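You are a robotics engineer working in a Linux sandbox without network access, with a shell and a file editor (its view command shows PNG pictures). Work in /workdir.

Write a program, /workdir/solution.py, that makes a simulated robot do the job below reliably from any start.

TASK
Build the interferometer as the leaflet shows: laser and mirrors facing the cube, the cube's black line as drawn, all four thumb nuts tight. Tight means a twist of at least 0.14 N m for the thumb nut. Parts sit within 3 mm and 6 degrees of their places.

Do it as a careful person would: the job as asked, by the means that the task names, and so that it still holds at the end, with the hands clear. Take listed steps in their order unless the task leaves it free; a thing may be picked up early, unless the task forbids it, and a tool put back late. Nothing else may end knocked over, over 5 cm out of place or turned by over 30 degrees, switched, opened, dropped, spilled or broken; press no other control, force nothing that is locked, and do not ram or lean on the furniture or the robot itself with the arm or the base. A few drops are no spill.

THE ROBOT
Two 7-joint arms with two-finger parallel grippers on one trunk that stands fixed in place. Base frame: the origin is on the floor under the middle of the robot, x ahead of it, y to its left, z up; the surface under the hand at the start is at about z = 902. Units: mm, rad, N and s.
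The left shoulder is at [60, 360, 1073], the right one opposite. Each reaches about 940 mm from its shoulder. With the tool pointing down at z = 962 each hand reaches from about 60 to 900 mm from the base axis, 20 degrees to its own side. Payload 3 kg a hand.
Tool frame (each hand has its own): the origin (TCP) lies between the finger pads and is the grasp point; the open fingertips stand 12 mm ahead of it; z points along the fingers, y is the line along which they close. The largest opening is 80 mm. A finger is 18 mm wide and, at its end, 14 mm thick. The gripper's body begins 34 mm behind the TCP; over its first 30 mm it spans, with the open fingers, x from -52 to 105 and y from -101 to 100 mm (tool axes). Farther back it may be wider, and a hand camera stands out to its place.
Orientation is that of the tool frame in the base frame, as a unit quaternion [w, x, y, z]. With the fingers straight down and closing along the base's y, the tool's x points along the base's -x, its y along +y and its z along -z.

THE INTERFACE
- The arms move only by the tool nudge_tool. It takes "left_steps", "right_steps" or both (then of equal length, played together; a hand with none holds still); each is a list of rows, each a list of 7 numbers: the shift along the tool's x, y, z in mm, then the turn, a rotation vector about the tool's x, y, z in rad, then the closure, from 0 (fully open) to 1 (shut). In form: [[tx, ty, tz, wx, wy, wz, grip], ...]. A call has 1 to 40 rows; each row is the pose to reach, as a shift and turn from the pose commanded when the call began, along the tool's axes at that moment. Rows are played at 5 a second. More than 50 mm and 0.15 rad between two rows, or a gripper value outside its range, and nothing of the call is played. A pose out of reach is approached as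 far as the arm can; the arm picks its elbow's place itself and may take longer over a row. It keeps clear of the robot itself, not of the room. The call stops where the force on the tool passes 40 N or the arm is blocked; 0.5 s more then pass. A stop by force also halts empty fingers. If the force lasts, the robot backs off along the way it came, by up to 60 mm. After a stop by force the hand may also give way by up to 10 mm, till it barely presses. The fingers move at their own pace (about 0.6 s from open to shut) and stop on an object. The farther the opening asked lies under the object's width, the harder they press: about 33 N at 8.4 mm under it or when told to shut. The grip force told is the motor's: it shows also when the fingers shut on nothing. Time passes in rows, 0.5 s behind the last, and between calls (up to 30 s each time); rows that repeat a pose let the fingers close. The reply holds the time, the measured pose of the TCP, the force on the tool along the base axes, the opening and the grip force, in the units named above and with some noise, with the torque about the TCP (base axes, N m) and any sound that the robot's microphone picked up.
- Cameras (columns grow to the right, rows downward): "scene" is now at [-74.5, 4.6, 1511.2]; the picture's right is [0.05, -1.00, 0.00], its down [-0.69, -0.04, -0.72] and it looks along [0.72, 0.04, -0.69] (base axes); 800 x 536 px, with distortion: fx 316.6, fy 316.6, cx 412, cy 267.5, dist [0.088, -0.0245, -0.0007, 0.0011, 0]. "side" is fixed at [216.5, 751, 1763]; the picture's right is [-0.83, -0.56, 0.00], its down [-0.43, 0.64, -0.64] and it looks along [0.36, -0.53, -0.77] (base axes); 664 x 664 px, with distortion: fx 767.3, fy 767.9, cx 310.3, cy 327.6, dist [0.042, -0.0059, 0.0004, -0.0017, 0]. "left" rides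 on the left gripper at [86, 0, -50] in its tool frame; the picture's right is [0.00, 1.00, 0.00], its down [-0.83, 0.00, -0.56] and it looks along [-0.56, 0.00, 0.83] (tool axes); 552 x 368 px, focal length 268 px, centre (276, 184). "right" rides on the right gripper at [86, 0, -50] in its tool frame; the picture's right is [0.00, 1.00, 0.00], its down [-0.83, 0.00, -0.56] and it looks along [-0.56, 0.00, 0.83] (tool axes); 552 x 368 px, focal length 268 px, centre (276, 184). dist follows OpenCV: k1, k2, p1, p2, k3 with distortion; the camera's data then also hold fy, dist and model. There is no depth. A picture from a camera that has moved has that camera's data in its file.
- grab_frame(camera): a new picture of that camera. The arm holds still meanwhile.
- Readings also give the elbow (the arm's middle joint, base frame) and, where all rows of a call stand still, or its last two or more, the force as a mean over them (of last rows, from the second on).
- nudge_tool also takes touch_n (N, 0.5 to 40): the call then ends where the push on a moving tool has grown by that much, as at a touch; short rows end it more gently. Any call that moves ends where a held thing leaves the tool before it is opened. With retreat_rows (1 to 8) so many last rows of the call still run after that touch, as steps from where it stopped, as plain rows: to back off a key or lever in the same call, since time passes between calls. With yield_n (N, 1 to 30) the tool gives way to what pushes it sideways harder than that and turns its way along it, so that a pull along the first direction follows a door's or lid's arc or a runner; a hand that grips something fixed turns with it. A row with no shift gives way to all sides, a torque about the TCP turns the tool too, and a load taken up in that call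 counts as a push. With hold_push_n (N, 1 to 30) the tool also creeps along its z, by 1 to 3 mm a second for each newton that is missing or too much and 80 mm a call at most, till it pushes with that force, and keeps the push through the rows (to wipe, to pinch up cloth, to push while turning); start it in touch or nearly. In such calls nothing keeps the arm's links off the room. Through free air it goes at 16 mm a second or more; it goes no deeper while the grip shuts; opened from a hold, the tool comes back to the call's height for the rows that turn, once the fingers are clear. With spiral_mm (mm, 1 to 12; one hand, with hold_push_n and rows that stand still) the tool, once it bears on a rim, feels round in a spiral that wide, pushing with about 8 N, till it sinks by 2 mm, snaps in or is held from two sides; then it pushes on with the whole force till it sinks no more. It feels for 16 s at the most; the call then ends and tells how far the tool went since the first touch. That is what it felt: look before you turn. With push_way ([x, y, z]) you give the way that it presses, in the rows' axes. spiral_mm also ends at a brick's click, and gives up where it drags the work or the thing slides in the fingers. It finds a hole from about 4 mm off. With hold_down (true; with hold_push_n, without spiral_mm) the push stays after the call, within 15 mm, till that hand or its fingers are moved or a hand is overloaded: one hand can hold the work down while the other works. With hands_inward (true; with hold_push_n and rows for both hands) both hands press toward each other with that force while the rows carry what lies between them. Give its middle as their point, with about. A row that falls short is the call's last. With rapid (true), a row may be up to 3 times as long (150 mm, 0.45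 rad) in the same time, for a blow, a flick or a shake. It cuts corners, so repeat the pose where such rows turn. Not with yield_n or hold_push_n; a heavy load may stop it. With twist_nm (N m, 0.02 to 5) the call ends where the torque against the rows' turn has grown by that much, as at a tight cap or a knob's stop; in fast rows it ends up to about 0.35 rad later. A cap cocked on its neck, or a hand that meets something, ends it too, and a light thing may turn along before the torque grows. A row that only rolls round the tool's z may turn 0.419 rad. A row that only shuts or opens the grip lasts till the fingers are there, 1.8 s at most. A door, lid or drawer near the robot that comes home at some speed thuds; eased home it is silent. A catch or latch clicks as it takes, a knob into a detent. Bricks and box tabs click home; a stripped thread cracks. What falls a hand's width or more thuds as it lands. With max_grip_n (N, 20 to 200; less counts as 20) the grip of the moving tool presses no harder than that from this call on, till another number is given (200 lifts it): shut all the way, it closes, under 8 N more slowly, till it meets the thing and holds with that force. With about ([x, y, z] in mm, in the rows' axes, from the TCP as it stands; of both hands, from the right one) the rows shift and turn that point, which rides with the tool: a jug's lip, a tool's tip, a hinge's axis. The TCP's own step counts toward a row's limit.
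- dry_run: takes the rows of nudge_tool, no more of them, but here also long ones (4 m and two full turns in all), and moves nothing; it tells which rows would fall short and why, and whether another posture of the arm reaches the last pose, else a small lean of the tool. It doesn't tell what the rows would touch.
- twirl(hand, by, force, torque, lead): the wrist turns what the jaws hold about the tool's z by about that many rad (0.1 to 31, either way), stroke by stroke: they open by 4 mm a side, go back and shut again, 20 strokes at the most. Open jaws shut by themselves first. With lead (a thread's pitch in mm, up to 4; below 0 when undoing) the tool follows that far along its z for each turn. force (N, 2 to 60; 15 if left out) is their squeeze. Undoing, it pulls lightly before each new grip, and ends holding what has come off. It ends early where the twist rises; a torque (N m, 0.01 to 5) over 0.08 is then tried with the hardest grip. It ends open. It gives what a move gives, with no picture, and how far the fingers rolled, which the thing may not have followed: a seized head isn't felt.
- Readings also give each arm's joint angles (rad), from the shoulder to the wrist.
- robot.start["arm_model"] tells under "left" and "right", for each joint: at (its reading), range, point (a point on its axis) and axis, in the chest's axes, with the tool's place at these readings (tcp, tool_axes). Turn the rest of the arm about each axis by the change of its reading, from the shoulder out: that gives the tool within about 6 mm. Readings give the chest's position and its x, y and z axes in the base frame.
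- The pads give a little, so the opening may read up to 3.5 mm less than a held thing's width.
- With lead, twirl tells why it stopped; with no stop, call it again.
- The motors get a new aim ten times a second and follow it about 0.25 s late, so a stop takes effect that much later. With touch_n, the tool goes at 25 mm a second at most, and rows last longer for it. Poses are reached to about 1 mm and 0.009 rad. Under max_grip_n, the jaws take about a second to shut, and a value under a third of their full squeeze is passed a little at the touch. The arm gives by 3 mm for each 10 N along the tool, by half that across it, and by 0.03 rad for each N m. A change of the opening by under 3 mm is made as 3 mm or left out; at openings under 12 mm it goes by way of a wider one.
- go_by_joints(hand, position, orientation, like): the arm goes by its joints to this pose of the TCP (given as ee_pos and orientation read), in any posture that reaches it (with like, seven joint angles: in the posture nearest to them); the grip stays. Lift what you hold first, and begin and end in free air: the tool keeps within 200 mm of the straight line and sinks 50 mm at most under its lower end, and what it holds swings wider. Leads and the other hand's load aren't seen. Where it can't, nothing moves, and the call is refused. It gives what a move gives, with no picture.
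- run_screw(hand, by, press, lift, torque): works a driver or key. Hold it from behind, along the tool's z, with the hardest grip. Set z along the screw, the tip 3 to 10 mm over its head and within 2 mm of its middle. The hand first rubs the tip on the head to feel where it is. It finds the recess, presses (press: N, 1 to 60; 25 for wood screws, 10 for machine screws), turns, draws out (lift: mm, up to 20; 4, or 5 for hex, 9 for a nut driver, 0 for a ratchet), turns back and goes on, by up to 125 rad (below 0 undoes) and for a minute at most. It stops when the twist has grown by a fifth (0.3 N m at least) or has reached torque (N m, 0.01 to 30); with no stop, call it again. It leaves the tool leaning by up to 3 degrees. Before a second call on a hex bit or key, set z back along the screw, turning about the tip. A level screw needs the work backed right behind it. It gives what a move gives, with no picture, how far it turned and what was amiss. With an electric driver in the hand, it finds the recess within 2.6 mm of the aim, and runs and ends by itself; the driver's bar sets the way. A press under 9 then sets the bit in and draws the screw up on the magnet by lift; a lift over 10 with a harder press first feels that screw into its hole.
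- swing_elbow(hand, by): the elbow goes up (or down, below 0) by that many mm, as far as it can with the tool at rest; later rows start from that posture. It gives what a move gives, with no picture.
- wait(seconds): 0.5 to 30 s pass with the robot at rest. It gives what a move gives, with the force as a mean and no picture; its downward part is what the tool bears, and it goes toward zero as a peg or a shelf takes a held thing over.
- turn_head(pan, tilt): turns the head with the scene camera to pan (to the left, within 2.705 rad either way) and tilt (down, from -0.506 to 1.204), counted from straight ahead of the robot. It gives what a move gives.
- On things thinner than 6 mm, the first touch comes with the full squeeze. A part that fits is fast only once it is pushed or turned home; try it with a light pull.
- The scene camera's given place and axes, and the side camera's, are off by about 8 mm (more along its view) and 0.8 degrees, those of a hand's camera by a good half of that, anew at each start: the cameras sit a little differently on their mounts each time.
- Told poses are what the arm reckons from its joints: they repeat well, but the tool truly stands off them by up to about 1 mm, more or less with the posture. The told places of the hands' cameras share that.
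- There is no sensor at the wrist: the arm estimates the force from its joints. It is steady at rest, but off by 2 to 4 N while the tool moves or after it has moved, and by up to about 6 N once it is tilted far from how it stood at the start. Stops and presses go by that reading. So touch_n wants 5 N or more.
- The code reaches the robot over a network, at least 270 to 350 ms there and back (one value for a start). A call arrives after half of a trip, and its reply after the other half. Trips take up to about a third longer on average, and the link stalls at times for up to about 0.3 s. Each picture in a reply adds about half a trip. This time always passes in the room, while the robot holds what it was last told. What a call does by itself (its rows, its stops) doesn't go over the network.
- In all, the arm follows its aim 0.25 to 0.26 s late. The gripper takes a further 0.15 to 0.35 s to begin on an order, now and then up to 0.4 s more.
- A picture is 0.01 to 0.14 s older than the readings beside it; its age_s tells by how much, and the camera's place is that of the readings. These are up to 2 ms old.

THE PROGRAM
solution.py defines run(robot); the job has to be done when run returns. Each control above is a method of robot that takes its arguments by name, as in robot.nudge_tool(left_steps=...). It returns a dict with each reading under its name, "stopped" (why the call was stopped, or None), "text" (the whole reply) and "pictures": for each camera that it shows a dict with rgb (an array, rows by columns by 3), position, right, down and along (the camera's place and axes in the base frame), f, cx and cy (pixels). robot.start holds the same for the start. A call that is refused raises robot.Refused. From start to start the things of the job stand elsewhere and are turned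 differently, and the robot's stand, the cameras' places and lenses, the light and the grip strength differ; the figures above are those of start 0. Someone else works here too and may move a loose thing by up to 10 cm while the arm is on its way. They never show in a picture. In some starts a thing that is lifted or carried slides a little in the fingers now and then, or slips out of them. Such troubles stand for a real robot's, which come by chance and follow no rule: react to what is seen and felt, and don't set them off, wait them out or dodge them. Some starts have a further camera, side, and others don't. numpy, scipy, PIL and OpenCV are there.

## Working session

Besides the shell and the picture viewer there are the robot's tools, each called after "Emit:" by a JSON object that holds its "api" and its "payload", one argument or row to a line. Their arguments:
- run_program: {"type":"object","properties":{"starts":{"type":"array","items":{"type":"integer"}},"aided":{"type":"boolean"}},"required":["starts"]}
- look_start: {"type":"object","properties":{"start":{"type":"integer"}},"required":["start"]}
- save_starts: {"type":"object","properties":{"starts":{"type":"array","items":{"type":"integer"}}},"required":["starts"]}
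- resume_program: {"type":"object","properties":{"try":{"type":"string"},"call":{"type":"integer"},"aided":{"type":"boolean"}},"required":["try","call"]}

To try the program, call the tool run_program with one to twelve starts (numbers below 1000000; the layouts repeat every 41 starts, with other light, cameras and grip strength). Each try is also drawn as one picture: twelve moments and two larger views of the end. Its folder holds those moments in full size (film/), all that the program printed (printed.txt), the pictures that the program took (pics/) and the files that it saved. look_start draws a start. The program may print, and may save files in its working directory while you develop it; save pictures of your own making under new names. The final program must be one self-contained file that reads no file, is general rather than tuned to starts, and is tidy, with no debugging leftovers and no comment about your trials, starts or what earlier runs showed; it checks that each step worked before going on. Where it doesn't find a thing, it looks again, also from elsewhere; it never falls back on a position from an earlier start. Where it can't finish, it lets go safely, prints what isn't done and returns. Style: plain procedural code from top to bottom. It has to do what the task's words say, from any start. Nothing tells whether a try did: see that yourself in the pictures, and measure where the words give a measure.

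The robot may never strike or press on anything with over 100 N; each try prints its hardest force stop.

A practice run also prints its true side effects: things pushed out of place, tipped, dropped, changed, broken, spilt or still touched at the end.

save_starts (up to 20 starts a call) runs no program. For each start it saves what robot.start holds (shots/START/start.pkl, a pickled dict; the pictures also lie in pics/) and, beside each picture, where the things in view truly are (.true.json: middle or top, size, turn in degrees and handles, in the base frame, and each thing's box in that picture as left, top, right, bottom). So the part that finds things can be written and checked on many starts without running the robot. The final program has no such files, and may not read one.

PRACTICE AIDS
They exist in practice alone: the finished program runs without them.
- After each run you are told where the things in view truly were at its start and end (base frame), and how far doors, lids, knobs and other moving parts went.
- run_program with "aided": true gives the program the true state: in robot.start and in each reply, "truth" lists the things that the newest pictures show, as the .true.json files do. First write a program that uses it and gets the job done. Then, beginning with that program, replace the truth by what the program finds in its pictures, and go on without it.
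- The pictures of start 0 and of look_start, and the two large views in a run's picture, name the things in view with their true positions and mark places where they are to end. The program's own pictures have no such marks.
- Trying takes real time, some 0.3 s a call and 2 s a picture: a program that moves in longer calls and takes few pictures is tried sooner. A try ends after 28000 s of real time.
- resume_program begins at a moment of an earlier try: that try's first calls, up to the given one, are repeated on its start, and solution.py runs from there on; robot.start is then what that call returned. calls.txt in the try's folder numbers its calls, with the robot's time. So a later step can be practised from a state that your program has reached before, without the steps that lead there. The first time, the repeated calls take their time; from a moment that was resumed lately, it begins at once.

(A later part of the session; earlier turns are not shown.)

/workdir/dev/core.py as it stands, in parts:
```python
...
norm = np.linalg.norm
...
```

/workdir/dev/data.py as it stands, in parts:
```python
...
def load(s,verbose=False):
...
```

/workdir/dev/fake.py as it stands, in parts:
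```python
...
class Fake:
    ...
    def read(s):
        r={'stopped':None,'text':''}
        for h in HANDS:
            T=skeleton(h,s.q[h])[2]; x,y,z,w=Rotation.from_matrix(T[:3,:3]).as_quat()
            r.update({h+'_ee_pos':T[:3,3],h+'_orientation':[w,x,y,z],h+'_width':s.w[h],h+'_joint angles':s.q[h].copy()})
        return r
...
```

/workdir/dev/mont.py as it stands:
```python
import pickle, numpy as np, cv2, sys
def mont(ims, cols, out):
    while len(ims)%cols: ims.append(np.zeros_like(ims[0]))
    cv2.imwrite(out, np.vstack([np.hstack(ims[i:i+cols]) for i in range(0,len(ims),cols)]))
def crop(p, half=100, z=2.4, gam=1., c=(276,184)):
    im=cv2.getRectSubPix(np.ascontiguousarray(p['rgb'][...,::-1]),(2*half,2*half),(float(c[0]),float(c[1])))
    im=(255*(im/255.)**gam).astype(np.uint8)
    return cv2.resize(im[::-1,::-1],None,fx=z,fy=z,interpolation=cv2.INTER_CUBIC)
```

View /workdir/v/a.png

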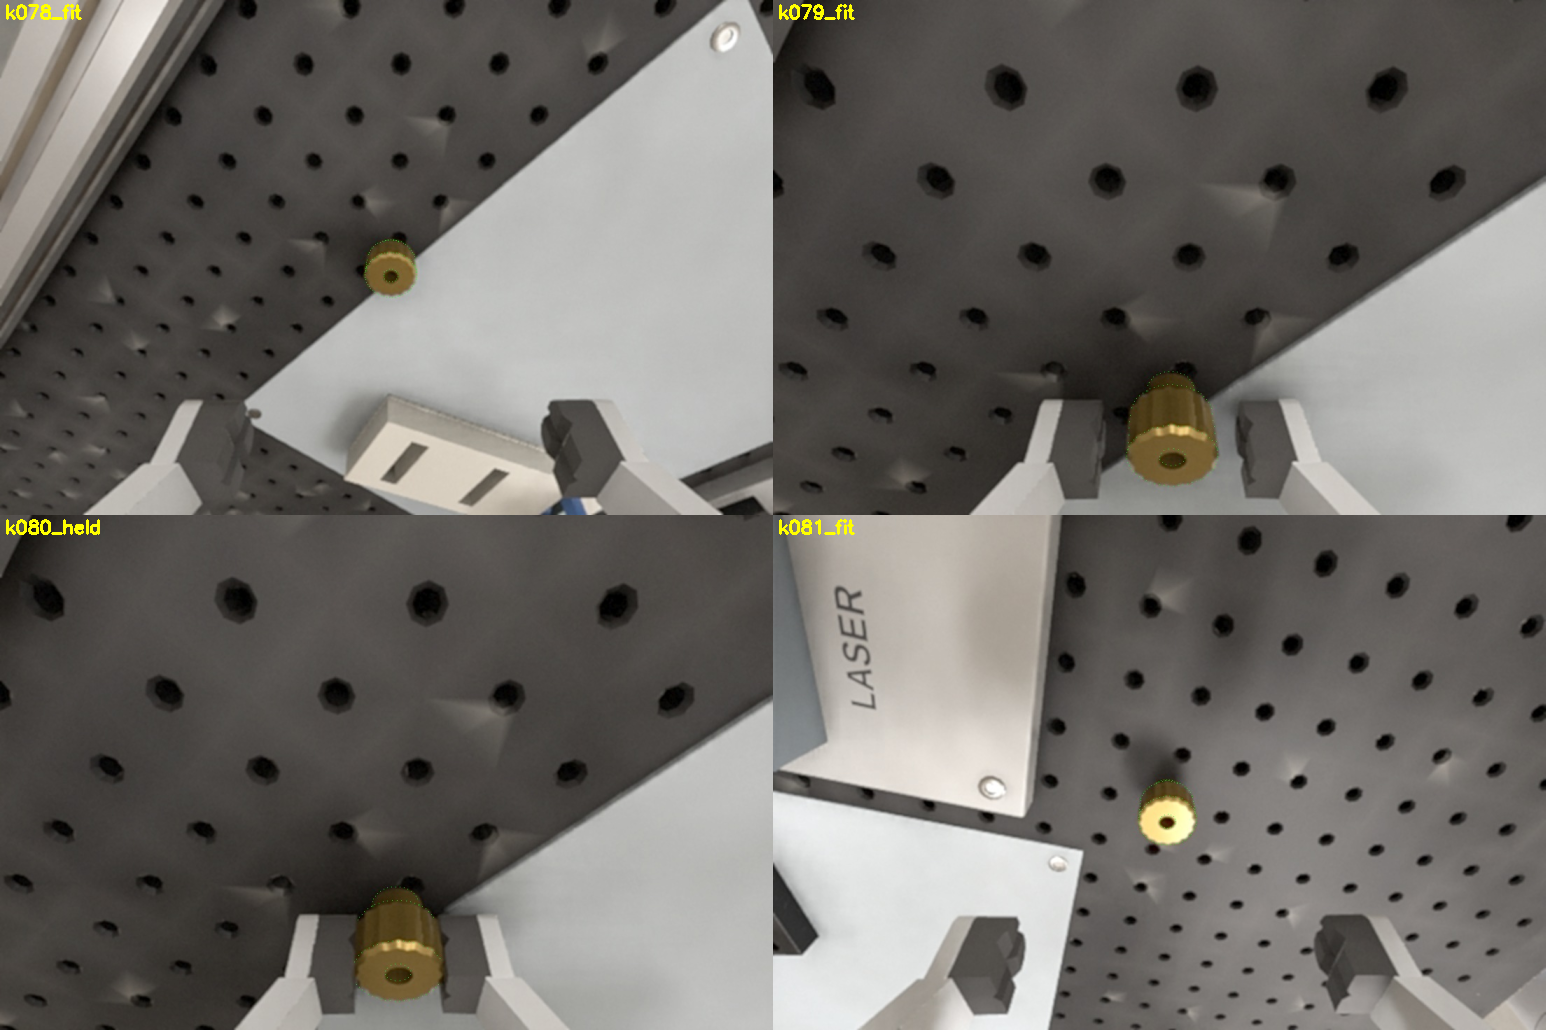

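View /workdir/v/b.png

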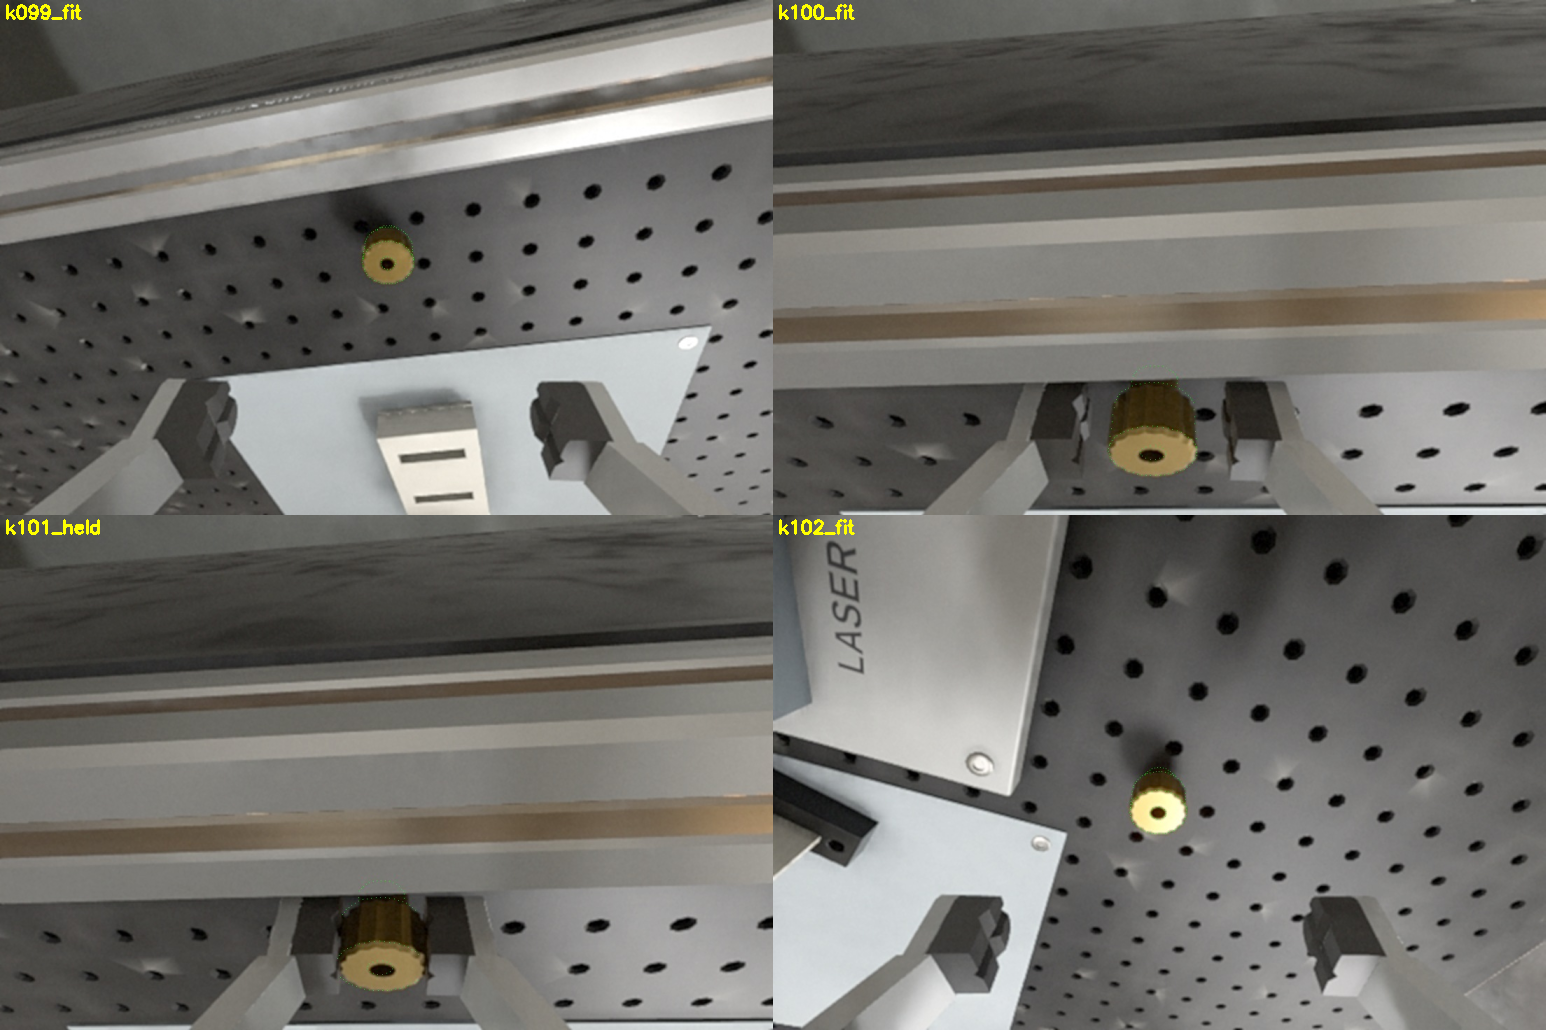

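```bash
cd /workdir; python3 - <<'P'
import glob,re
for f in sorted(glob.glob('runs/02[34]_start*/log.txt')):
    L=open(f).read().split('\n'); step=''
    for i,l in enumerate(L):
        if re.match(r'\d+ \w+ \w+ (left|right)',l): step=l; s0=i
        if 'SPIRAL' in l:
            tail=L[i+1] if L[i+1].startswith('stopped') else l
            held=[re.sub(' +',' ',x) for x in L[s0:i] if x.startswith('  held')]
            print(f[5:17].ljust(12),re.sub(' +',' ',step)[:58].ljust(58),l.split()[1],re.sub(' +',' ',' '.join(re.findall(r'\[[^\]]*\]',tail)[-2:])),[h.split()[2] for h in held][-3:], 'SLID' if any('SLID' in x for x in L[s0:i]) else '', '' if 'sank' in tail else tail[:150])
P
```

```text
023_start14/ 11 thumb nut right True 0.89 22.0 [ 0.39 0. 21.97] tilts [ 15.76 [ 0.25 -0.27 10.04] [-1.2 0.4 5.8 0.2 0.3 0. ] ['0.57', '0.59', '0.57']  
023_start28/ 0 cell mount right True 1.09 48.0 [-29.14 0. 22.72] tilts  25.19 [-3.27 -0.11 24.28] [-0.6 0.2 0.3 -0.2 0.8 0.7] ['0.82', '0.85', '0.82']  
023_start28/ 5 mirror cell right True 0.41 9.0 [ 0. 0. 43.] tilts [1. 0 23.27 [-2. -0.9 24.79] [ 0.2 2.4 -1.5 0.7 0.6 -0.3] ['0.81', '0.85', '0.85']  
023_start28/ 8 laser riser left True 0.81 59.0 [-34. 0. 16.] tilts [1.  37.84 [-0.58 -0.34 38.2 ] [-0.7 0.4 -0.6 -0.2 0.4 -0.9] ['0.82', '0.81', '0.84']    SPIRAL 37.84 None 1] [-0.58 -0.34 38.2 ] [-0.7  0.4 -0.6 -0.2  0.4 -0.9]
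023_start4/l 0 cell mount right True 0.74 48.0 [-28.75 0. 22.75] tilts  22.96 [-0.83 0.65 23.09] [-0.8 -1.2 -0.2 -0.2 0.1 -0.2] ['0.82', '0.84', '0.83']  
023_start4/l 4 mirror cell right True 0.4 9.0 [ 0. 0. 43.] tilts [1. 0. 23.78 [ 2.14 -0.56 23.87] [ 0.7 -1.7 -0.1 -0.3 0.3 -0.4] ['0.74', '0.8', '0.92']  
023_start4/l 12 thumb nut right True 0.83 22.0 [-3. 0. 18.] tilts [2. 0 15.22 [-1.38 0.41 9.97] [-1.5 -0.4 5.2 -0. 0.1 0. ] ['0.76', '0.72', '0.8']  
023_start6/l 4 mirror cell right True 0.4 9.0 [ 0. 0. 43.] tilts [1. 0. 24.95  ['0.82', '0.72', '0.84']  
023_start6/l 7 splitter cube left True 0.45 25.4 [-0. 0. 21.05] tilts [ 2.81  ['0.84', '0.87', '0.87']  
023_start8/l 0 cell mount right True 0.74 48.0 [-28.75 0. 22.75] tilts  22.64 [-1.04 0.03 22.8 ] [-0.7 -0.9 0. -0.1 -0.4 -0.8] ['0.69', '0.81', '0.8']  
023_start8/l 12 thumb nut right True 0.88 22.0 [-3. 0. 22.] tilts [3. 0 15.26 [-1.41 -0.29 10.1 ] [ 1.6 -0.2 5.2 -0.1 -0. 0.1] ['0.77', '0.69', '0.72']  
024_start10/ 4 mirror cell right True 0.4 9.0 [ 0. 0. 43.] tilts [0. 0. 22.44 [ 1.96 -0.09 23.27] [-0.2 -2.3 -0.9 -0.5 0.8 0.1] ['0.9', '0.88', '0.8']  
024_start11/ 5 mirror cell right True 0.43 9.0 [ 0. 0. 43.] tilts [0. 0 19.74 [-3.44 0.8 22.47] [ 0.4 3.4 -2.9 1.9 -0.9 -0.3] ['0.9', '0.8', '0.81'] SLID 
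024_start13/ 4 mirror cell right True 0.4 9.0 [ 0. 0. 43.] tilts [1. 0. 21.41 [-0.34 0.2 24.41] [-0.1 1.8 -3. -2.2 0.3 -0.3] ['0.69', '0.7', '0.77'] SLID 
024_start13/ 5 mirror cell right True 0.61 40.0 [ 0. 0. 45.4] tilts [1. 23.87 [-2.32 0.08 24.87] [-1.5 0.2 -1. 0.1 -0.3 0. ] ['0.37', '0.84', '0.83']  
024_start13/ 11 thumb nut left True 0.6 22.0 [-3. 0. 18.] tilts [4. 0.] 15.68 [-1.26 0.16 10.26] [ 1.2 0.1 5.4 -0. 0. 0.3] ['0.7', '0.67', '0.67']  
024_start15/ 4 mirror cell right True 0.4 9.0 [ 0. 0. 43.] tilts [0. 0. 19.23 [-0.37 0.01 2.08] [ 0.2 -0.1 17.1 -0.5 -0. 0.8] ['0.87', '0.81', '0.81'] SLID   SPIRAL 19.23 None 4] [-0.37  0.01  2.08] [ 0.2 -0.1 17.1 -0.5 -0.   0.8]
024_start15/ 4 mirror cell right True 0.4 9.0 [ 0. 0. 43.] tilts [0. 0. 20.93 [-0.85 0.23 23.13] [ 0.1 2.7 -2.2 1.1 0.4 -0.2] ['0.87', '0.77', '0.73'] SLID 
024_start15/ 5 mirror cell right True 0.43 9.0 [ 0. 0. 43.] tilts [0. 0 21.13 [-2.41 -0.66 22.58] [ 0.6 2.3 -1.6 1.5 -0.1 -0.5] ['0.87', '0.83', '0.77'] SLID 
024_start16/ 5 mirror cell right True 0.42 9.0 [ 0. 0. 43.] tilts [1. 0 22.4 [-1.21 0.89 23.55] [-0.8 1.5 -1.1 -0. -0.1 -0.2] ['0.81', '0.78', '0.85']  
024_start17/ 11 thumb nut left True 0.72 22.0 [ 3. 0. 18.] tilts [1. 0. 16.12 [-1.66 0.31 10.14] [ 1.5 0.4 5.9 -0.1 -0.2 0.2] ['0.66', '0.74', '0.62']  
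024_start17/ 12 thumb nut right True 0.87 22.0 [-2.29 0. 21.97] tilts [ 16.09 [-0.41 -0.4 10.49] [-1.5 0.3 5.7 -0.5 -0. 0. ] ['0.7', '0.65', '0.6']  
024_start18/ 7 splitter cube left True 0.47 25.4 [ 0. 0. 21.05] tilts [ 3.19 [-0.69 -0.81 0.19] [-0.6 -1.1 3. -0.1 -0.6 -0.9] ['0.62', '0.52', '0.46']  
024_start18/ 8 laser riser left True 0.82 59.0 [34. 0. 16.] tilts [0. 0 29.18 [-2.6 0.69 30.28] [ 2.5 0.5 -0.9 -0.4 0.3 0.2] ['0.7', '0.74', '0.72']    SPIRAL 29.18 None 6] [-2.6   0.69 30.28] [ 2.5  0.5 -0.9 -0.4  0.3  0.2]
024_start18/ 12 thumb nut right True 0.77 22.0 [-3. 0. 18.] tilts [1. 0 15.07 [-0.83 -0.33 10.39] [ 0.8 -0.5 4.7 -0. -0.1 0.2] ['0.71', '0.63', '0.74']  
024_start23/ 12 thumb nut left True 0.59 22.0 [-3. 0. 18.] tilts [2. 0. 15.72 [-1.44 0.62 10.37] [ 1.2 0.5 5.3 0.1 -0.3 0. ] ['0.78', '0.7', '0.68']  
024_start7/l 4 mirror cell right True 1.09 40.0 [-2.89 0. 44.21] tilts  24.18 [-4.64 0.92 24.72] [-1. -0.5 -0.9 0. -0.2 -0.4] ['0.7', '0.88', '0.74']  
024_start7/l 5 mirror cell right True 0.43 9.0 [ 0. 0. 43.] tilts [1. 0 23.14 [-1.15 0.58 25.14] [-0.6 2.4 -1.9 -0.8 0.4 -0.6] ['0.79', '0.9', '0.81'] SLID 
024_start7/l 11 thumb nut right True 1.46 22.0 [ 1.15 0. 21.77] tilts [ 14.1 [-3.04 0.31 8.26] [ 0.2 0.5 5.3 -0.1 0.6 -0.2] ['0.53', '0.55', '0.64']  
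```

View /workdir/runs/024_start18/film.png

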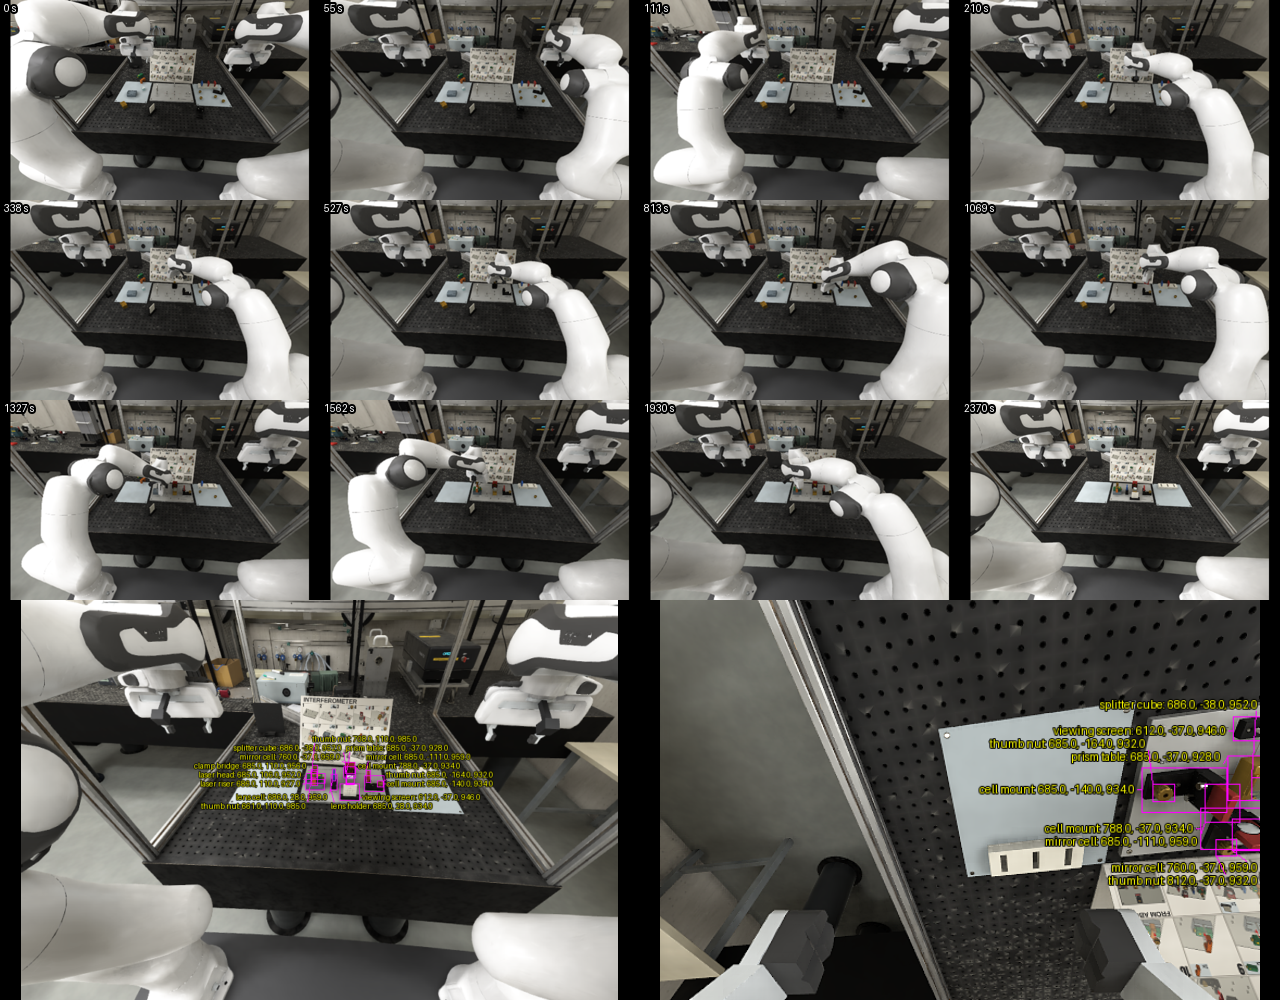

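```bash
cd /workdir; ls runs/024_start18/film; ls v | head -60; cat runs/024_start18/printed.txt; grep -n "inspect" runs/024_start*/log.txt | cut -c1-330
```

```text
00_0s.png
01_55s.png
02_111s.png
03_210s.png
04_338s.png
05_527s.png
06_813s.png
07_1069s.png
08_1327s.png
09_1562s.png
10_1930s.png
11_2370s.png
a.png
b.png
c.png
m.png
r0.png
r1.png
r2.png
Trouble: the cell mount is not where it should be.
Trouble: the nut is not tight yet.
Trouble: the nut is not tight yet.
Trouble: the viewing screen is not where it should be.
The interferometer is built.
runs/024_start1/log.txt:203:inspect [0.93 0.89 0.94 0.95 0.84 0.86 0.86 0.97 0.81 0.93 0.92 0.86 0.85 0.93 0.71 0.93 0.99] [1104.  895.  514.  339.  447.  602.  967.  490.  755.  578.  440.  444.  459.  776.  583. 1307. 1249.] [1.08 1.08 1.22 1.22 1.18 1.74 0.52 0.76 0.52 0.87 1.35 0.83 0.55 1.03 0.91 0.99]
runs/024_start10/log.txt:203:inspect [0.89 0.93 0.86 0.94 0.86 0.9  0.89 0.99 0.88 0.94 0.93 0.82 0.96 0.93 0.74 0.94 1.  ] [ 926. 1114.  475.  359.  416.  561.  960.  489.  707.  608.  454.  452.  475.  826.  645. 1326. 1215.] [0.35 0.45 0.3  0.84 1.02 0.78 0.13 0.49 0.33 0.92 0.6  0.28 0.59 0.87 0.87 0.35]
runs/024_start11/log.txt:236:inspect [0.83 0.82 0.78 0.84 0.82 0.83 0.79 0.98 0.76 0.9  0.84 0.9  0.86 0.9  0.69 0.78 0.95] [1004. 1382.  424.  398.  543.  626. 1012.  519.  702.  541.  504.  547.  325.  713.  453. 1263. 1229.] [1.11 1.67 1.3  1.21 2.28 2.05 0.87 1.36 1.4  1.18 1.24 1.62 1.37 1.35 1.46 1.14]
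runs/024_start12/log.txt:198:inspect [0.91 0.85 0.96 0.89 0.83 0.85 0.85 0.98 0.8  0.92 0.91 0.92 0.84 0.9  0.69 0.89 0.99] [1100.  860.  335.  470.  407.  663.  937.  480.  759.  567.  432.  519.  456.  781.  597. 1301. 1222.] [1.43 1.18 1.07 0.69 1.18 1.14 0.57 1.19 0.84 0.93 1.58 1.22 0.64 1.   1.28 0.96]
runs/024_start13/log.txt:225:inspect [0.79 0.86 0.88 0.89 0.83 0.8  0.81 0.98 0.75 0.88 0.84 0.86 0.77 0.9  0.73 0.8  0.99] [1355.  991.  326.  552.  637.  510.  986.  564.  664.  552.  469.  312.  424.  729.  440. 1226. 1222.] [1.39 1.08 1.39 1.73 1.8  2.38 1.15 1.49 0.92 0.82 1.06 0.89 0.91 1.15 1.17 0.71]
runs/024_start15/log.txt:232:inspect [0.89 0.87 0.87 0.89 0.79 0.87 0.78 0.98 0.82 0.92 0.89 0.92 0.84 0.91 0.7  0.82 0.98] [1111.  922.  429.  464.  427.  543.  907.  487.  738.  629.  474.  359.  482.  807.  593. 1328. 1222.] [1.2  1.12 0.74 1.56 1.78 1.68 0.68 1.34 0.9  1.03 0.87 1.66 0.79 1.08 1.5  1.15]
runs/024_start16/log.txt:204:inspect [0.9  0.89 0.92 0.93 0.81 0.85 0.87 0.97 0.85 0.82 0.91 0.82 0.82 0.92 0.73 0.92 1.  ] [1116.  903.  308.  505.  387.  597.  953.  511.  759.  565.  442.  426.  444.  805.  611. 1289. 1233.] [0.74 1.5  1.16 1.49 1.15 1.46 0.74 1.31 1.36 1.09 1.73 0.82 1.08 0.83 1.72 1.01]
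runs/024_start17/log.txt:206:inspect [0.74 0.8  0.79 0.78 0.79 0.82 0.73 0.95 0.73 0.86 0.8  0.84 0.78 0.86 0.71 0.72 0.94] [1328.  969.  392.  421.  512.  630.  969.  578.  659.  548.  475.  553.  335.  724.  428. 1223. 1234.] [1.1  1.24 1.23 1.42 2.54 1.82 1.3  1.59 1.12 1.45 1.43 2.26 1.95 0.63 1.32 1.68]
runs/024_start18/log.txt:249:inspect [0.92 0.91 0.87 0.93 0.81 0.87 0.87 0.96 0.87 0.9  0.87 0.86 0.88 0.92 0.65 0.87 0.95] [ 981. 1089.  447.  466.  445.  579.  942.  511.  777.  599.  557.  484.  349.  880.  658. 1339. 1173.] [1.16 0.79 1.2  1.32 1.29 1.66 1.09 1.6  1.1  1.31 1.47 0.74 1.19 1.52 1.18 0.53]
runs/024_start23/log.txt:242:inspect [0.81 0.86 0.85 0.87 0.83 0.85 0.84 0.97 0.81 0.94 0.86 0.91 0.81 0.92 0.71 0.85 0.99] [1347.  993.  310.  323.  528.  710. 1001.  529.  677.  537.  490.  552.  423.  711.  445. 1223. 1221.] [1.62 0.85 0.92 2.02 2.37 1.08 1.06 0.6  1.05 0.81 0.58 1.61 0.95 0.73 1.43 0.68]
runs/024_start7/log.txt:224:inspect [0.82 0.83 0.86 0.84 0.82 0.82 0.83 0.96 0.82 0.9  0.83 0.76 0.84 0.88 0.75 0.82 0.99] [1424. 1017.  529.  282.  663.  558. 1102.  578.  723.  548.  525.  426.  343.  838.  454. 1209. 1164.] [0.65 0.37 1.24 1.99 1.46 1.63 1.09 1.57 1.11 1.14 0.6  0.77 0.91 1.01 0.67 0.56]
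runs/024_start9/log.txt:210:inspect [0.88 0.81 0.88 0.89 0.79 0.86 0.81 0.98 0.78 0.86 0.86 0.83 0.82 0.89 0.68 0.82 1.  ] [1089.  930.  358.  479.  480.  556.  963.  490.  724.  633.  451.  449.  503.  784.  634. 1325. 1193.] [0.96 1.36 1.45 1.44 1.13 1.56 0.56 0.9  1.49 0.78 1.54 0.69 0.68 1.13 1.   1.22]
```

```bash
cd /workdir; ls runs | head -30; ls pics | head; ls runs/001*/ runs/002*/ runs/002*/pics | head -80
```

```text
002_start1
004_start0
005_start0
006_start0
007_start0
008_start1
008_start2
009_start13
009_start14
009_start2
009_start20
009_start28
009_start29
009_start3
009_start5
009_start7
009_start9
010_start0
011_start0
012_start0
013_start0
014_start0
015_start0
016_start0
017_start1
018_start1
019_start1
020_start0
020_start1
020_start2
runs/002_start1/:
pics

runs/002_start1/pics:
000_left.json
000_left.png
000_right.json
000_right.png
000_scene.json
000_scene.png
000_side.json
000_side.pngls: cannot access 'runs/001*/': No such file or directory
```

```bash
cd /workdir; ls -la pics | head -20; ls runs/004_start0 runs/004_start0/pics runs/005_start0 runs/005_start0/pics| head -120 | tr '\n' ' '; ls runs/024_start18/pics | tail -14 | tr '\n' ' '
```

```text
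total 8
drwxr-xr-x 2 agent agent 4096 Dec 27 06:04 .
drwxr-xr-x 9 agent agent 4096 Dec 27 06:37 ..
runs/004_start0: calls.txt film film.png pics pics.pkl printed.txt solution.py  runs/004_start0/pics: 000_left.json 000_left.png 000_right.json 000_right.png 000_scene.json 000_scene.png 000_side.json 000_side.png 003_left.json 003_left.png 006_left.json 006_left.png 008_left.json 008_left.png 010_left.json 010_left.png 013_left.json 013_left.png 015_left.json 015_left.png 017_left.json 017_left.png 020_left.json 020_left.png 022_left.json 022_left.png 024_left.json 024_left.png 027_left.json 027_left.png 029_left.json 029_left.png 032_left.json 032_left.png 034_left.json 034_left.png 036_left.json 036_left.png 039_left.json 039_left.png  runs/005_start0: calls.txt film film.png pics pics.pkl printed.txt solution.py  runs/005_start0/pics: 000_left.json 000_left.png 000_right.json 000_right.png 000_scene.json 000_scene.png 000_side.json 000_side.png 006_left.json 006_left.png 010_left.json 010_left.png 016_left.json 016_left.png 022_left.json 022_left.png 027_left.json 027_left.png 032_left.json 032_left.png 037_left.json 037_left.png 042_left.json 042_left.png 047_left.json 047_left.png 053_left.json 053_left.png 058_left.json 058_left.png 063_left.json 063_left.png 069_left.json 069_left.png 076_left.json 076_left.png 082_left.json 082_left.png 087_left.json 087_left.png 092_left.json 092_left.png 098_left.json 098_left.png 104_left.json 104_left.png 111_left.json 111_left.png 115_left.json 115_left.png 120_left.json 120_left.png 126_left.json 126_left.png 132_left.json 132_left.png 138_left.json 138_left.png 142_left.json 906_right.json 906_right.png 913_right.json 913_right.png 915_right.json 915_right.png 918_right.json 918_right.png 920_right.json 920_right.png 923_right.json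 923_right.png 925_right.json 925_right.png 
```

```bash
cd /workdir/dev; python3 - <<'P'
import cv2,glob
from mont import mont
fs=sorted(glob.glob('../runs/004_start0/pics/*_left.png'))[1:]
ims=[]
for f in fs:
    im=cv2.resize(cv2.imread(f),None,fx=.7,fy=.7,interpolation=cv2.INTER_AREA); cv2.putText(im,f.split('/')[-1][:-4],(5,18),0,.6,(0,255,255),2); ims.append(im)
mont(ims,4,'../v/a.png')
P
```

```text
(no output)
```

View /workdir/v/a.png

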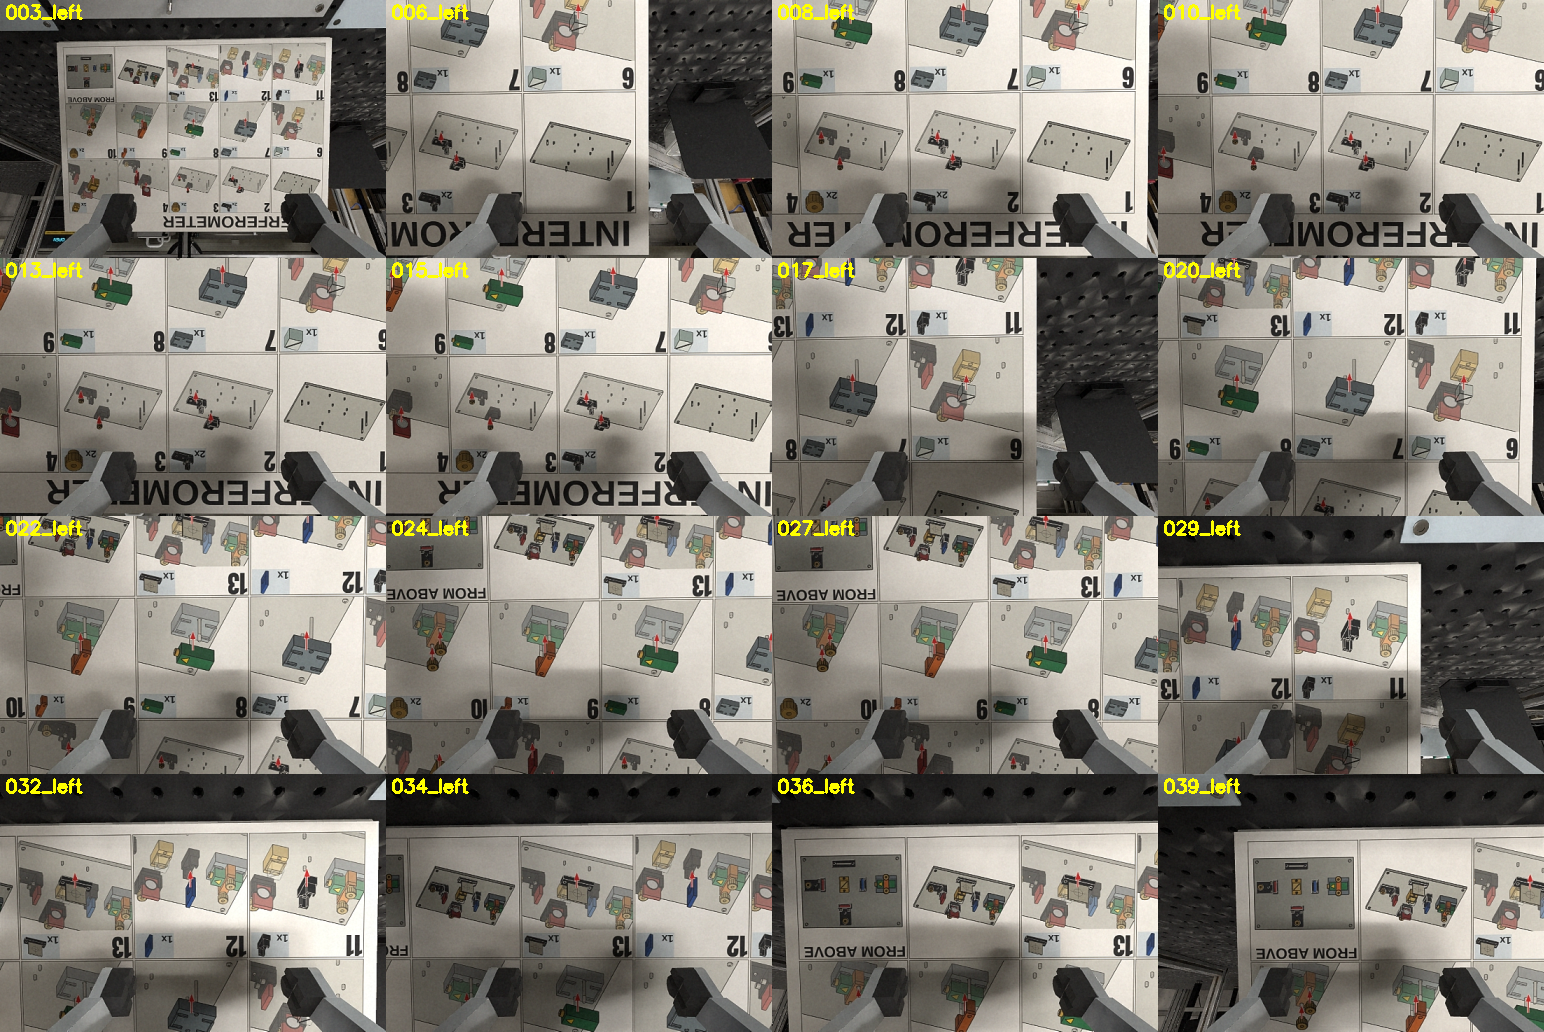

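```bash
cd /workdir/dev; python3 - <<'P'
import cv2,glob,numpy as np
a=cv2.imread('../runs/004_start0/pics/036_left.png')[50:240,10:210]
a=cv2.resize(cv2.rotate(a,cv2.ROTATE_180),None,fx=4,fy=4,interpolation=cv2.INTER_CUBIC)
b=cv2.imread('../runs/024_start18/pics/925_right.png'); print(b.shape)
b=cv2.resize(cv2.rotate(b,cv2.ROTATE_180)[20:330,110:440],None,fx=2.45,fy=2.45,interpolation=cv2.INTER_CUBIC)
h=min(a.shape[0],b.shape[0])
cv2.imwrite('../v/a.png',np.hstack([a[:h],(255*(b[:h]/255.)**.7).astype(np.uint8)]))
P
```

```text
(368, 552, 3)
```

View /workdir/v/a.png

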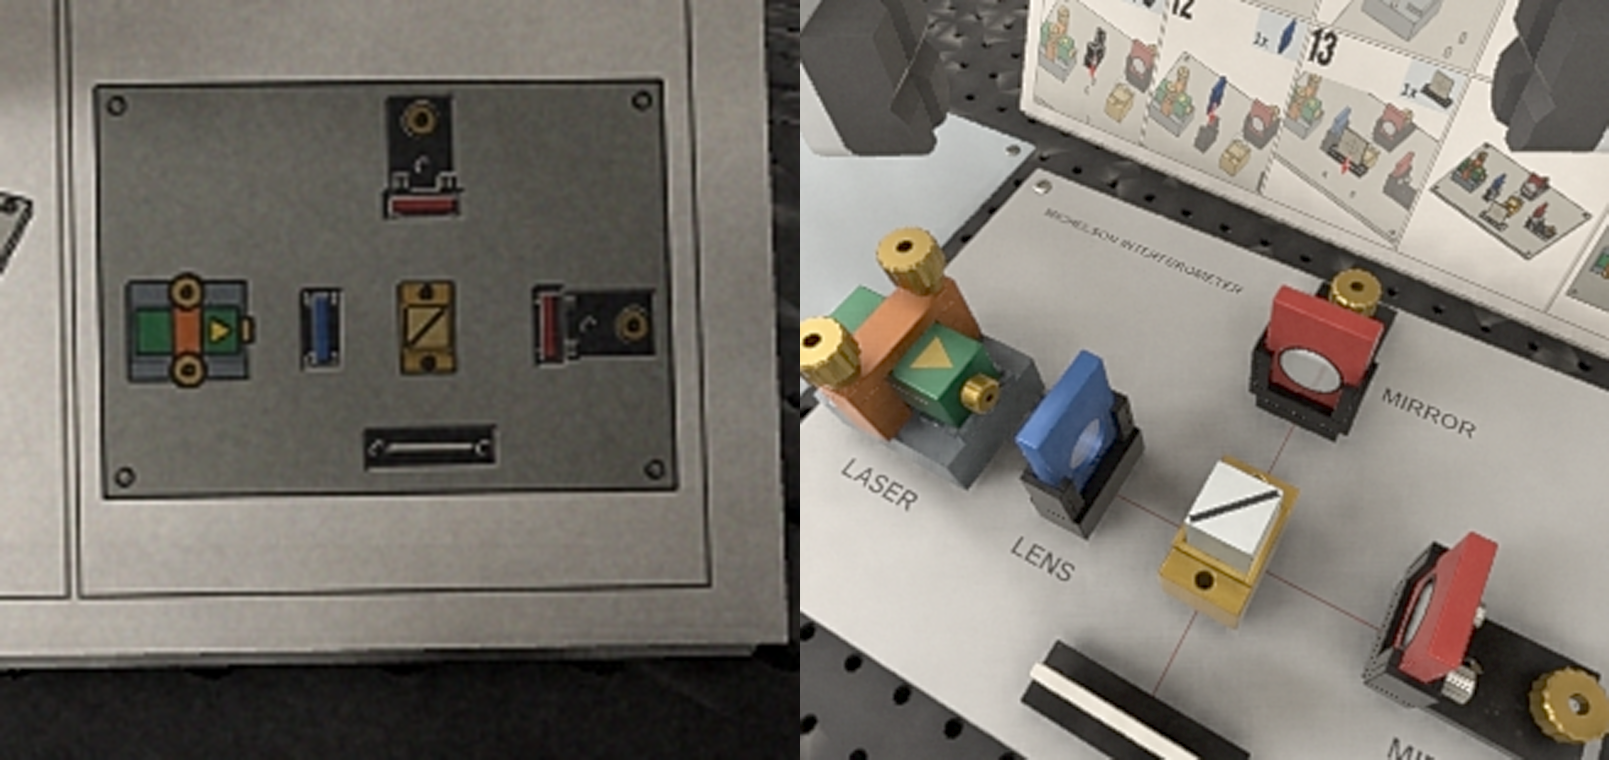

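```bash
cd /workdir/dev; python3 - <<'P'
import cv2,glob,numpy as np
from mont import mont
ims=[]
for s in (18,13):
    fs=sorted(glob.glob(f'../runs/024_start{s}/pics/*.png'))[-5:]
    for f in fs[:3]+fs[4:]:
        im=cv2.imread(f); im=(255*(cv2.rotate(im,cv2.ROTATE_180)/255.)**.7).astype(np.uint8)
        im=cv2.resize(im,None,fx=.95,fy=.95); cv2.putText(im,str(s)+' '+f.split('/')[-1][:-4],(5,18),0,.6,(0,255,255),2); ims.append(im)
mont(ims,3,'../v/a.png')
a=cv2.imread('../runs/004_start0/pics/034_left.png')[40:230,170:380]
cv2.imwrite('../v/b.png',cv2.resize(cv2.rotate(a,cv2.ROTATE_180),None,fx=4,fy=4,interpolation=cv2.INTER_CUBIC))
P
```

```text
(no output)
```

View /workdir/v/a.png

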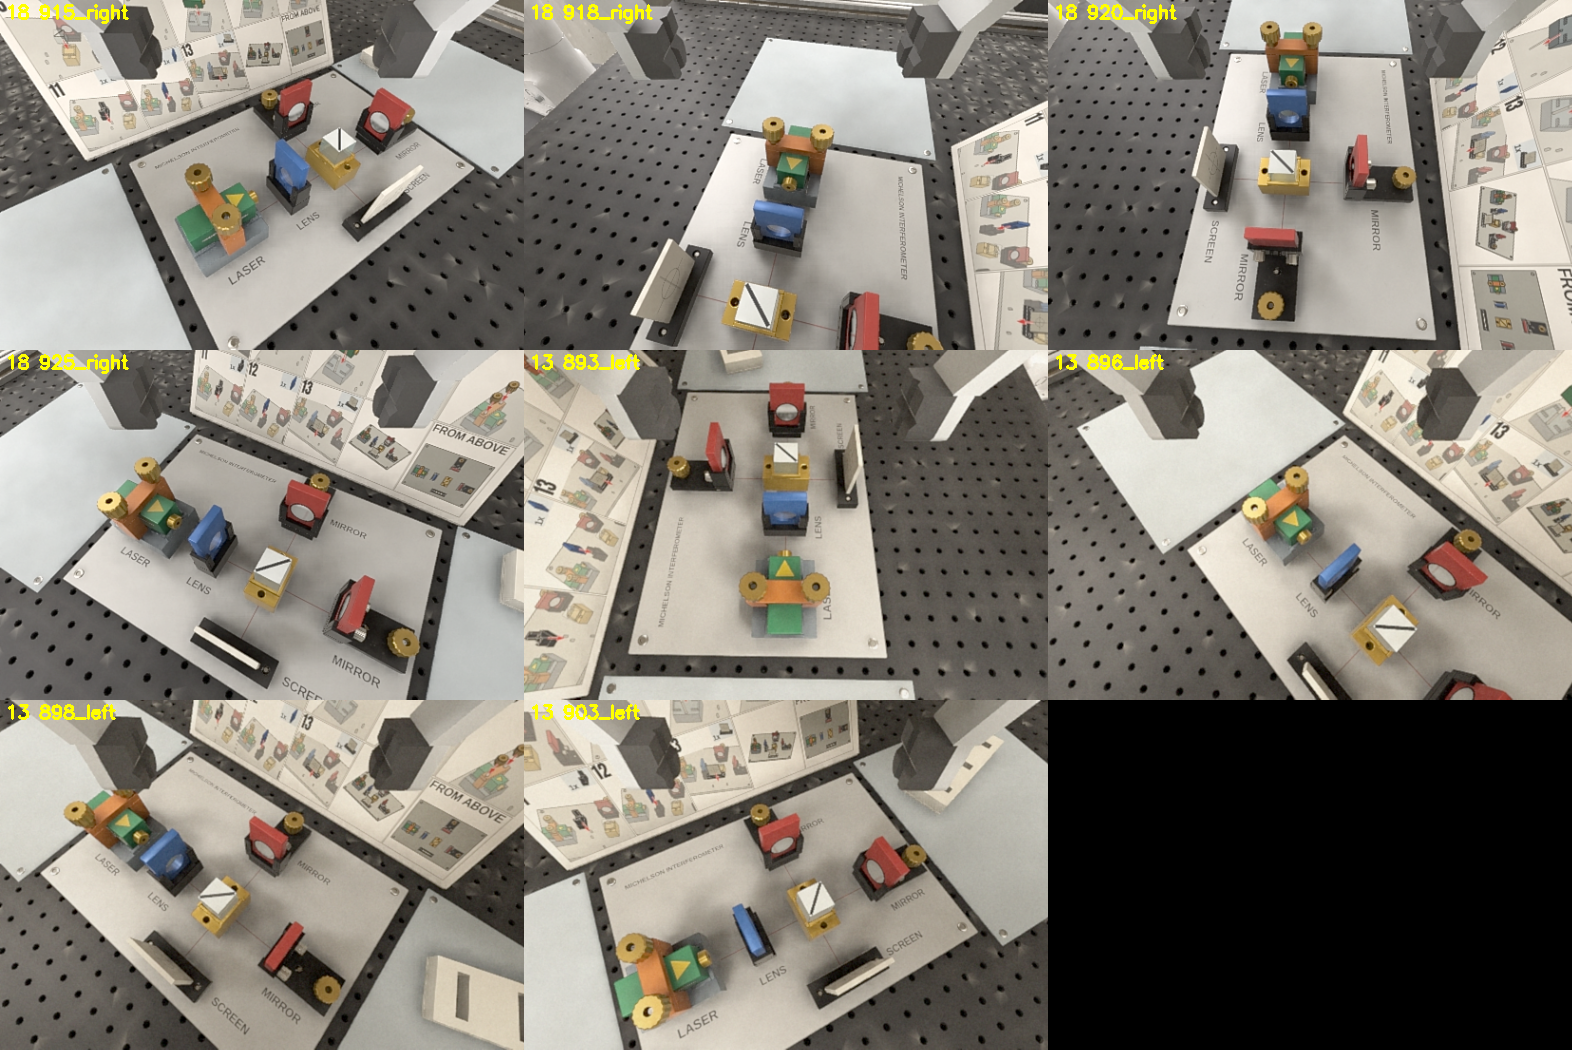

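```bash
cd /workdir/dev; python3 - <<'P'
import cv2,numpy as np
ims=[]
for f,(x,y) in (('893_left',(340,120)),('903_left',(345,290)),('898_left',(175,275))):
    im=cv2.rotate(cv2.imread(f'../runs/024_start13/pics/{f}.png'),cv2.ROTATE_180)[y-55:y+55,x-55:x+55]
    ims.append(cv2.resize(im,None,fx=4.5,fy=4.5,interpolation=cv2.INTER_CUBIC))
cv2.imwrite('../v/a.png',np.hstack(ims))
P
```

```text
(no output)
```

View /workdir/v/a.png

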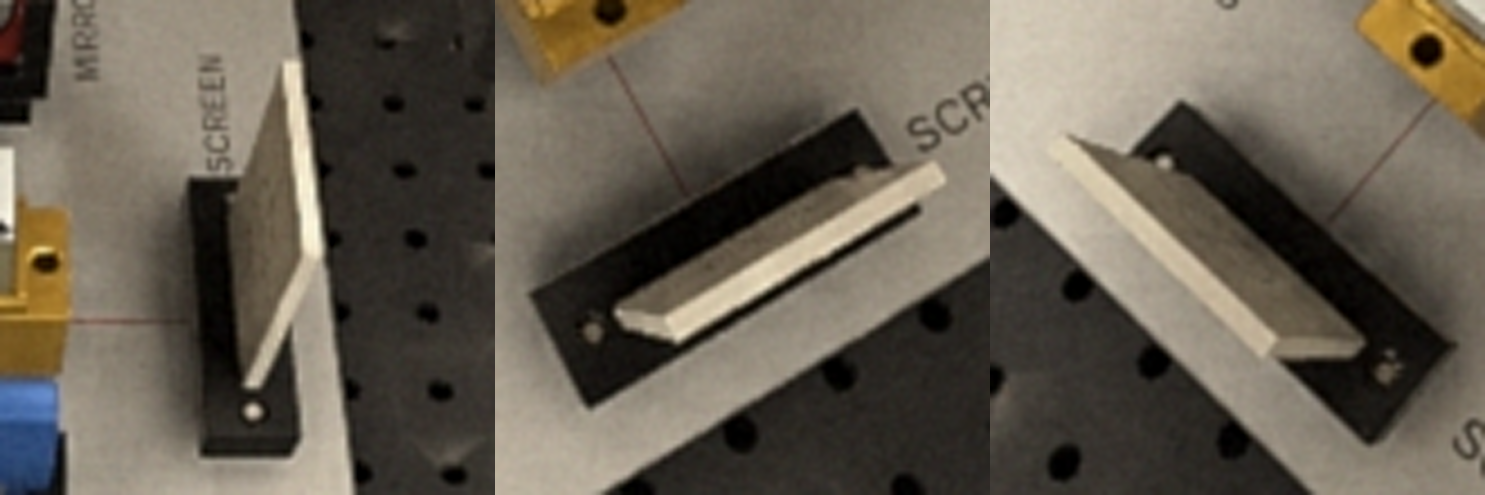

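```bash
cd /workdir/dev; cat ../runs/024_start13/pics/004_left.json | cut -c1-500; python3 - <<'P'
import cv2,numpy as np,glob,json
from mont import mont
S={13:(608,340,936,-77),18:(469,124,934,153),15:(510,216,936,-168),16:(669,318,936,48),7:(467,369,934,83),11:(361,339,934,174)}
ims=[]
for s,(x,y,z,yaw) in S.items():
    a=np.radians(yaw); ex=np.array([np.cos(a),np.sin(a),0]); ey=np.array([-np.sin(a),np.cos(a),0]); c=np.array([x,y,z+5.])
    for side in (1,-1):
        best=(0,None)
        for f in sorted(glob.glob(f'../runs/024_start{s}/pics/*_[lr]*.json'))[:-18]:
            d=json.load(open(f)); p=np.array(d['position']); R=np.array([d['right'],d['down'],d['along']])
            q=R@(c-p); v=p-c
            if q[2]<50: continue
            u=q[:2]/q[2]*d['f']+[d['cx'],d['cy']]
            sc=side*ey@v/np.linalg.norm(v)**2
            if 40<u[0]<510 and 40<u[1]<260 and sc>best[0]: best=(sc,f,p,R,d)
        if best[1] is None: ims.append(np.zeros((300,300,3),np.uint8)); continue
        _,f,p,R,d=best
        g=np.linspace(-45,45,300); P=c+side*2*ey+g[None,:,None]*ex*side-g[:,None,None]*np.array([0,0,1]); q=(P-p)@R.T
        u=(q[...,:2]/q[...,2:]*d['f']+[d['cx'],d['cy']]).astype(np.float32)
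        im=cv2.remap(cv2.imread(f[:-4]+'png'),u[...,0],u[...,1],cv2.INTER_CUBIC); cv2.putText(im,f'{s} {side}',(5,18),0,.6,(0,255,255),2); ims.append(im)
mont(ims,4,'../v/a.png')
P
```

```text
{"position": [557.3, 97.6, 1242.4], "right": [0.4662, 0.8847, -0.0018], "down": [0.8671, -0.4564, 0.1998], "along": [0.1759, -0.0947, -0.9798], "f": 268.0, "cx": 276.0, "cy": 184.0, "age_s": 0.066}
```

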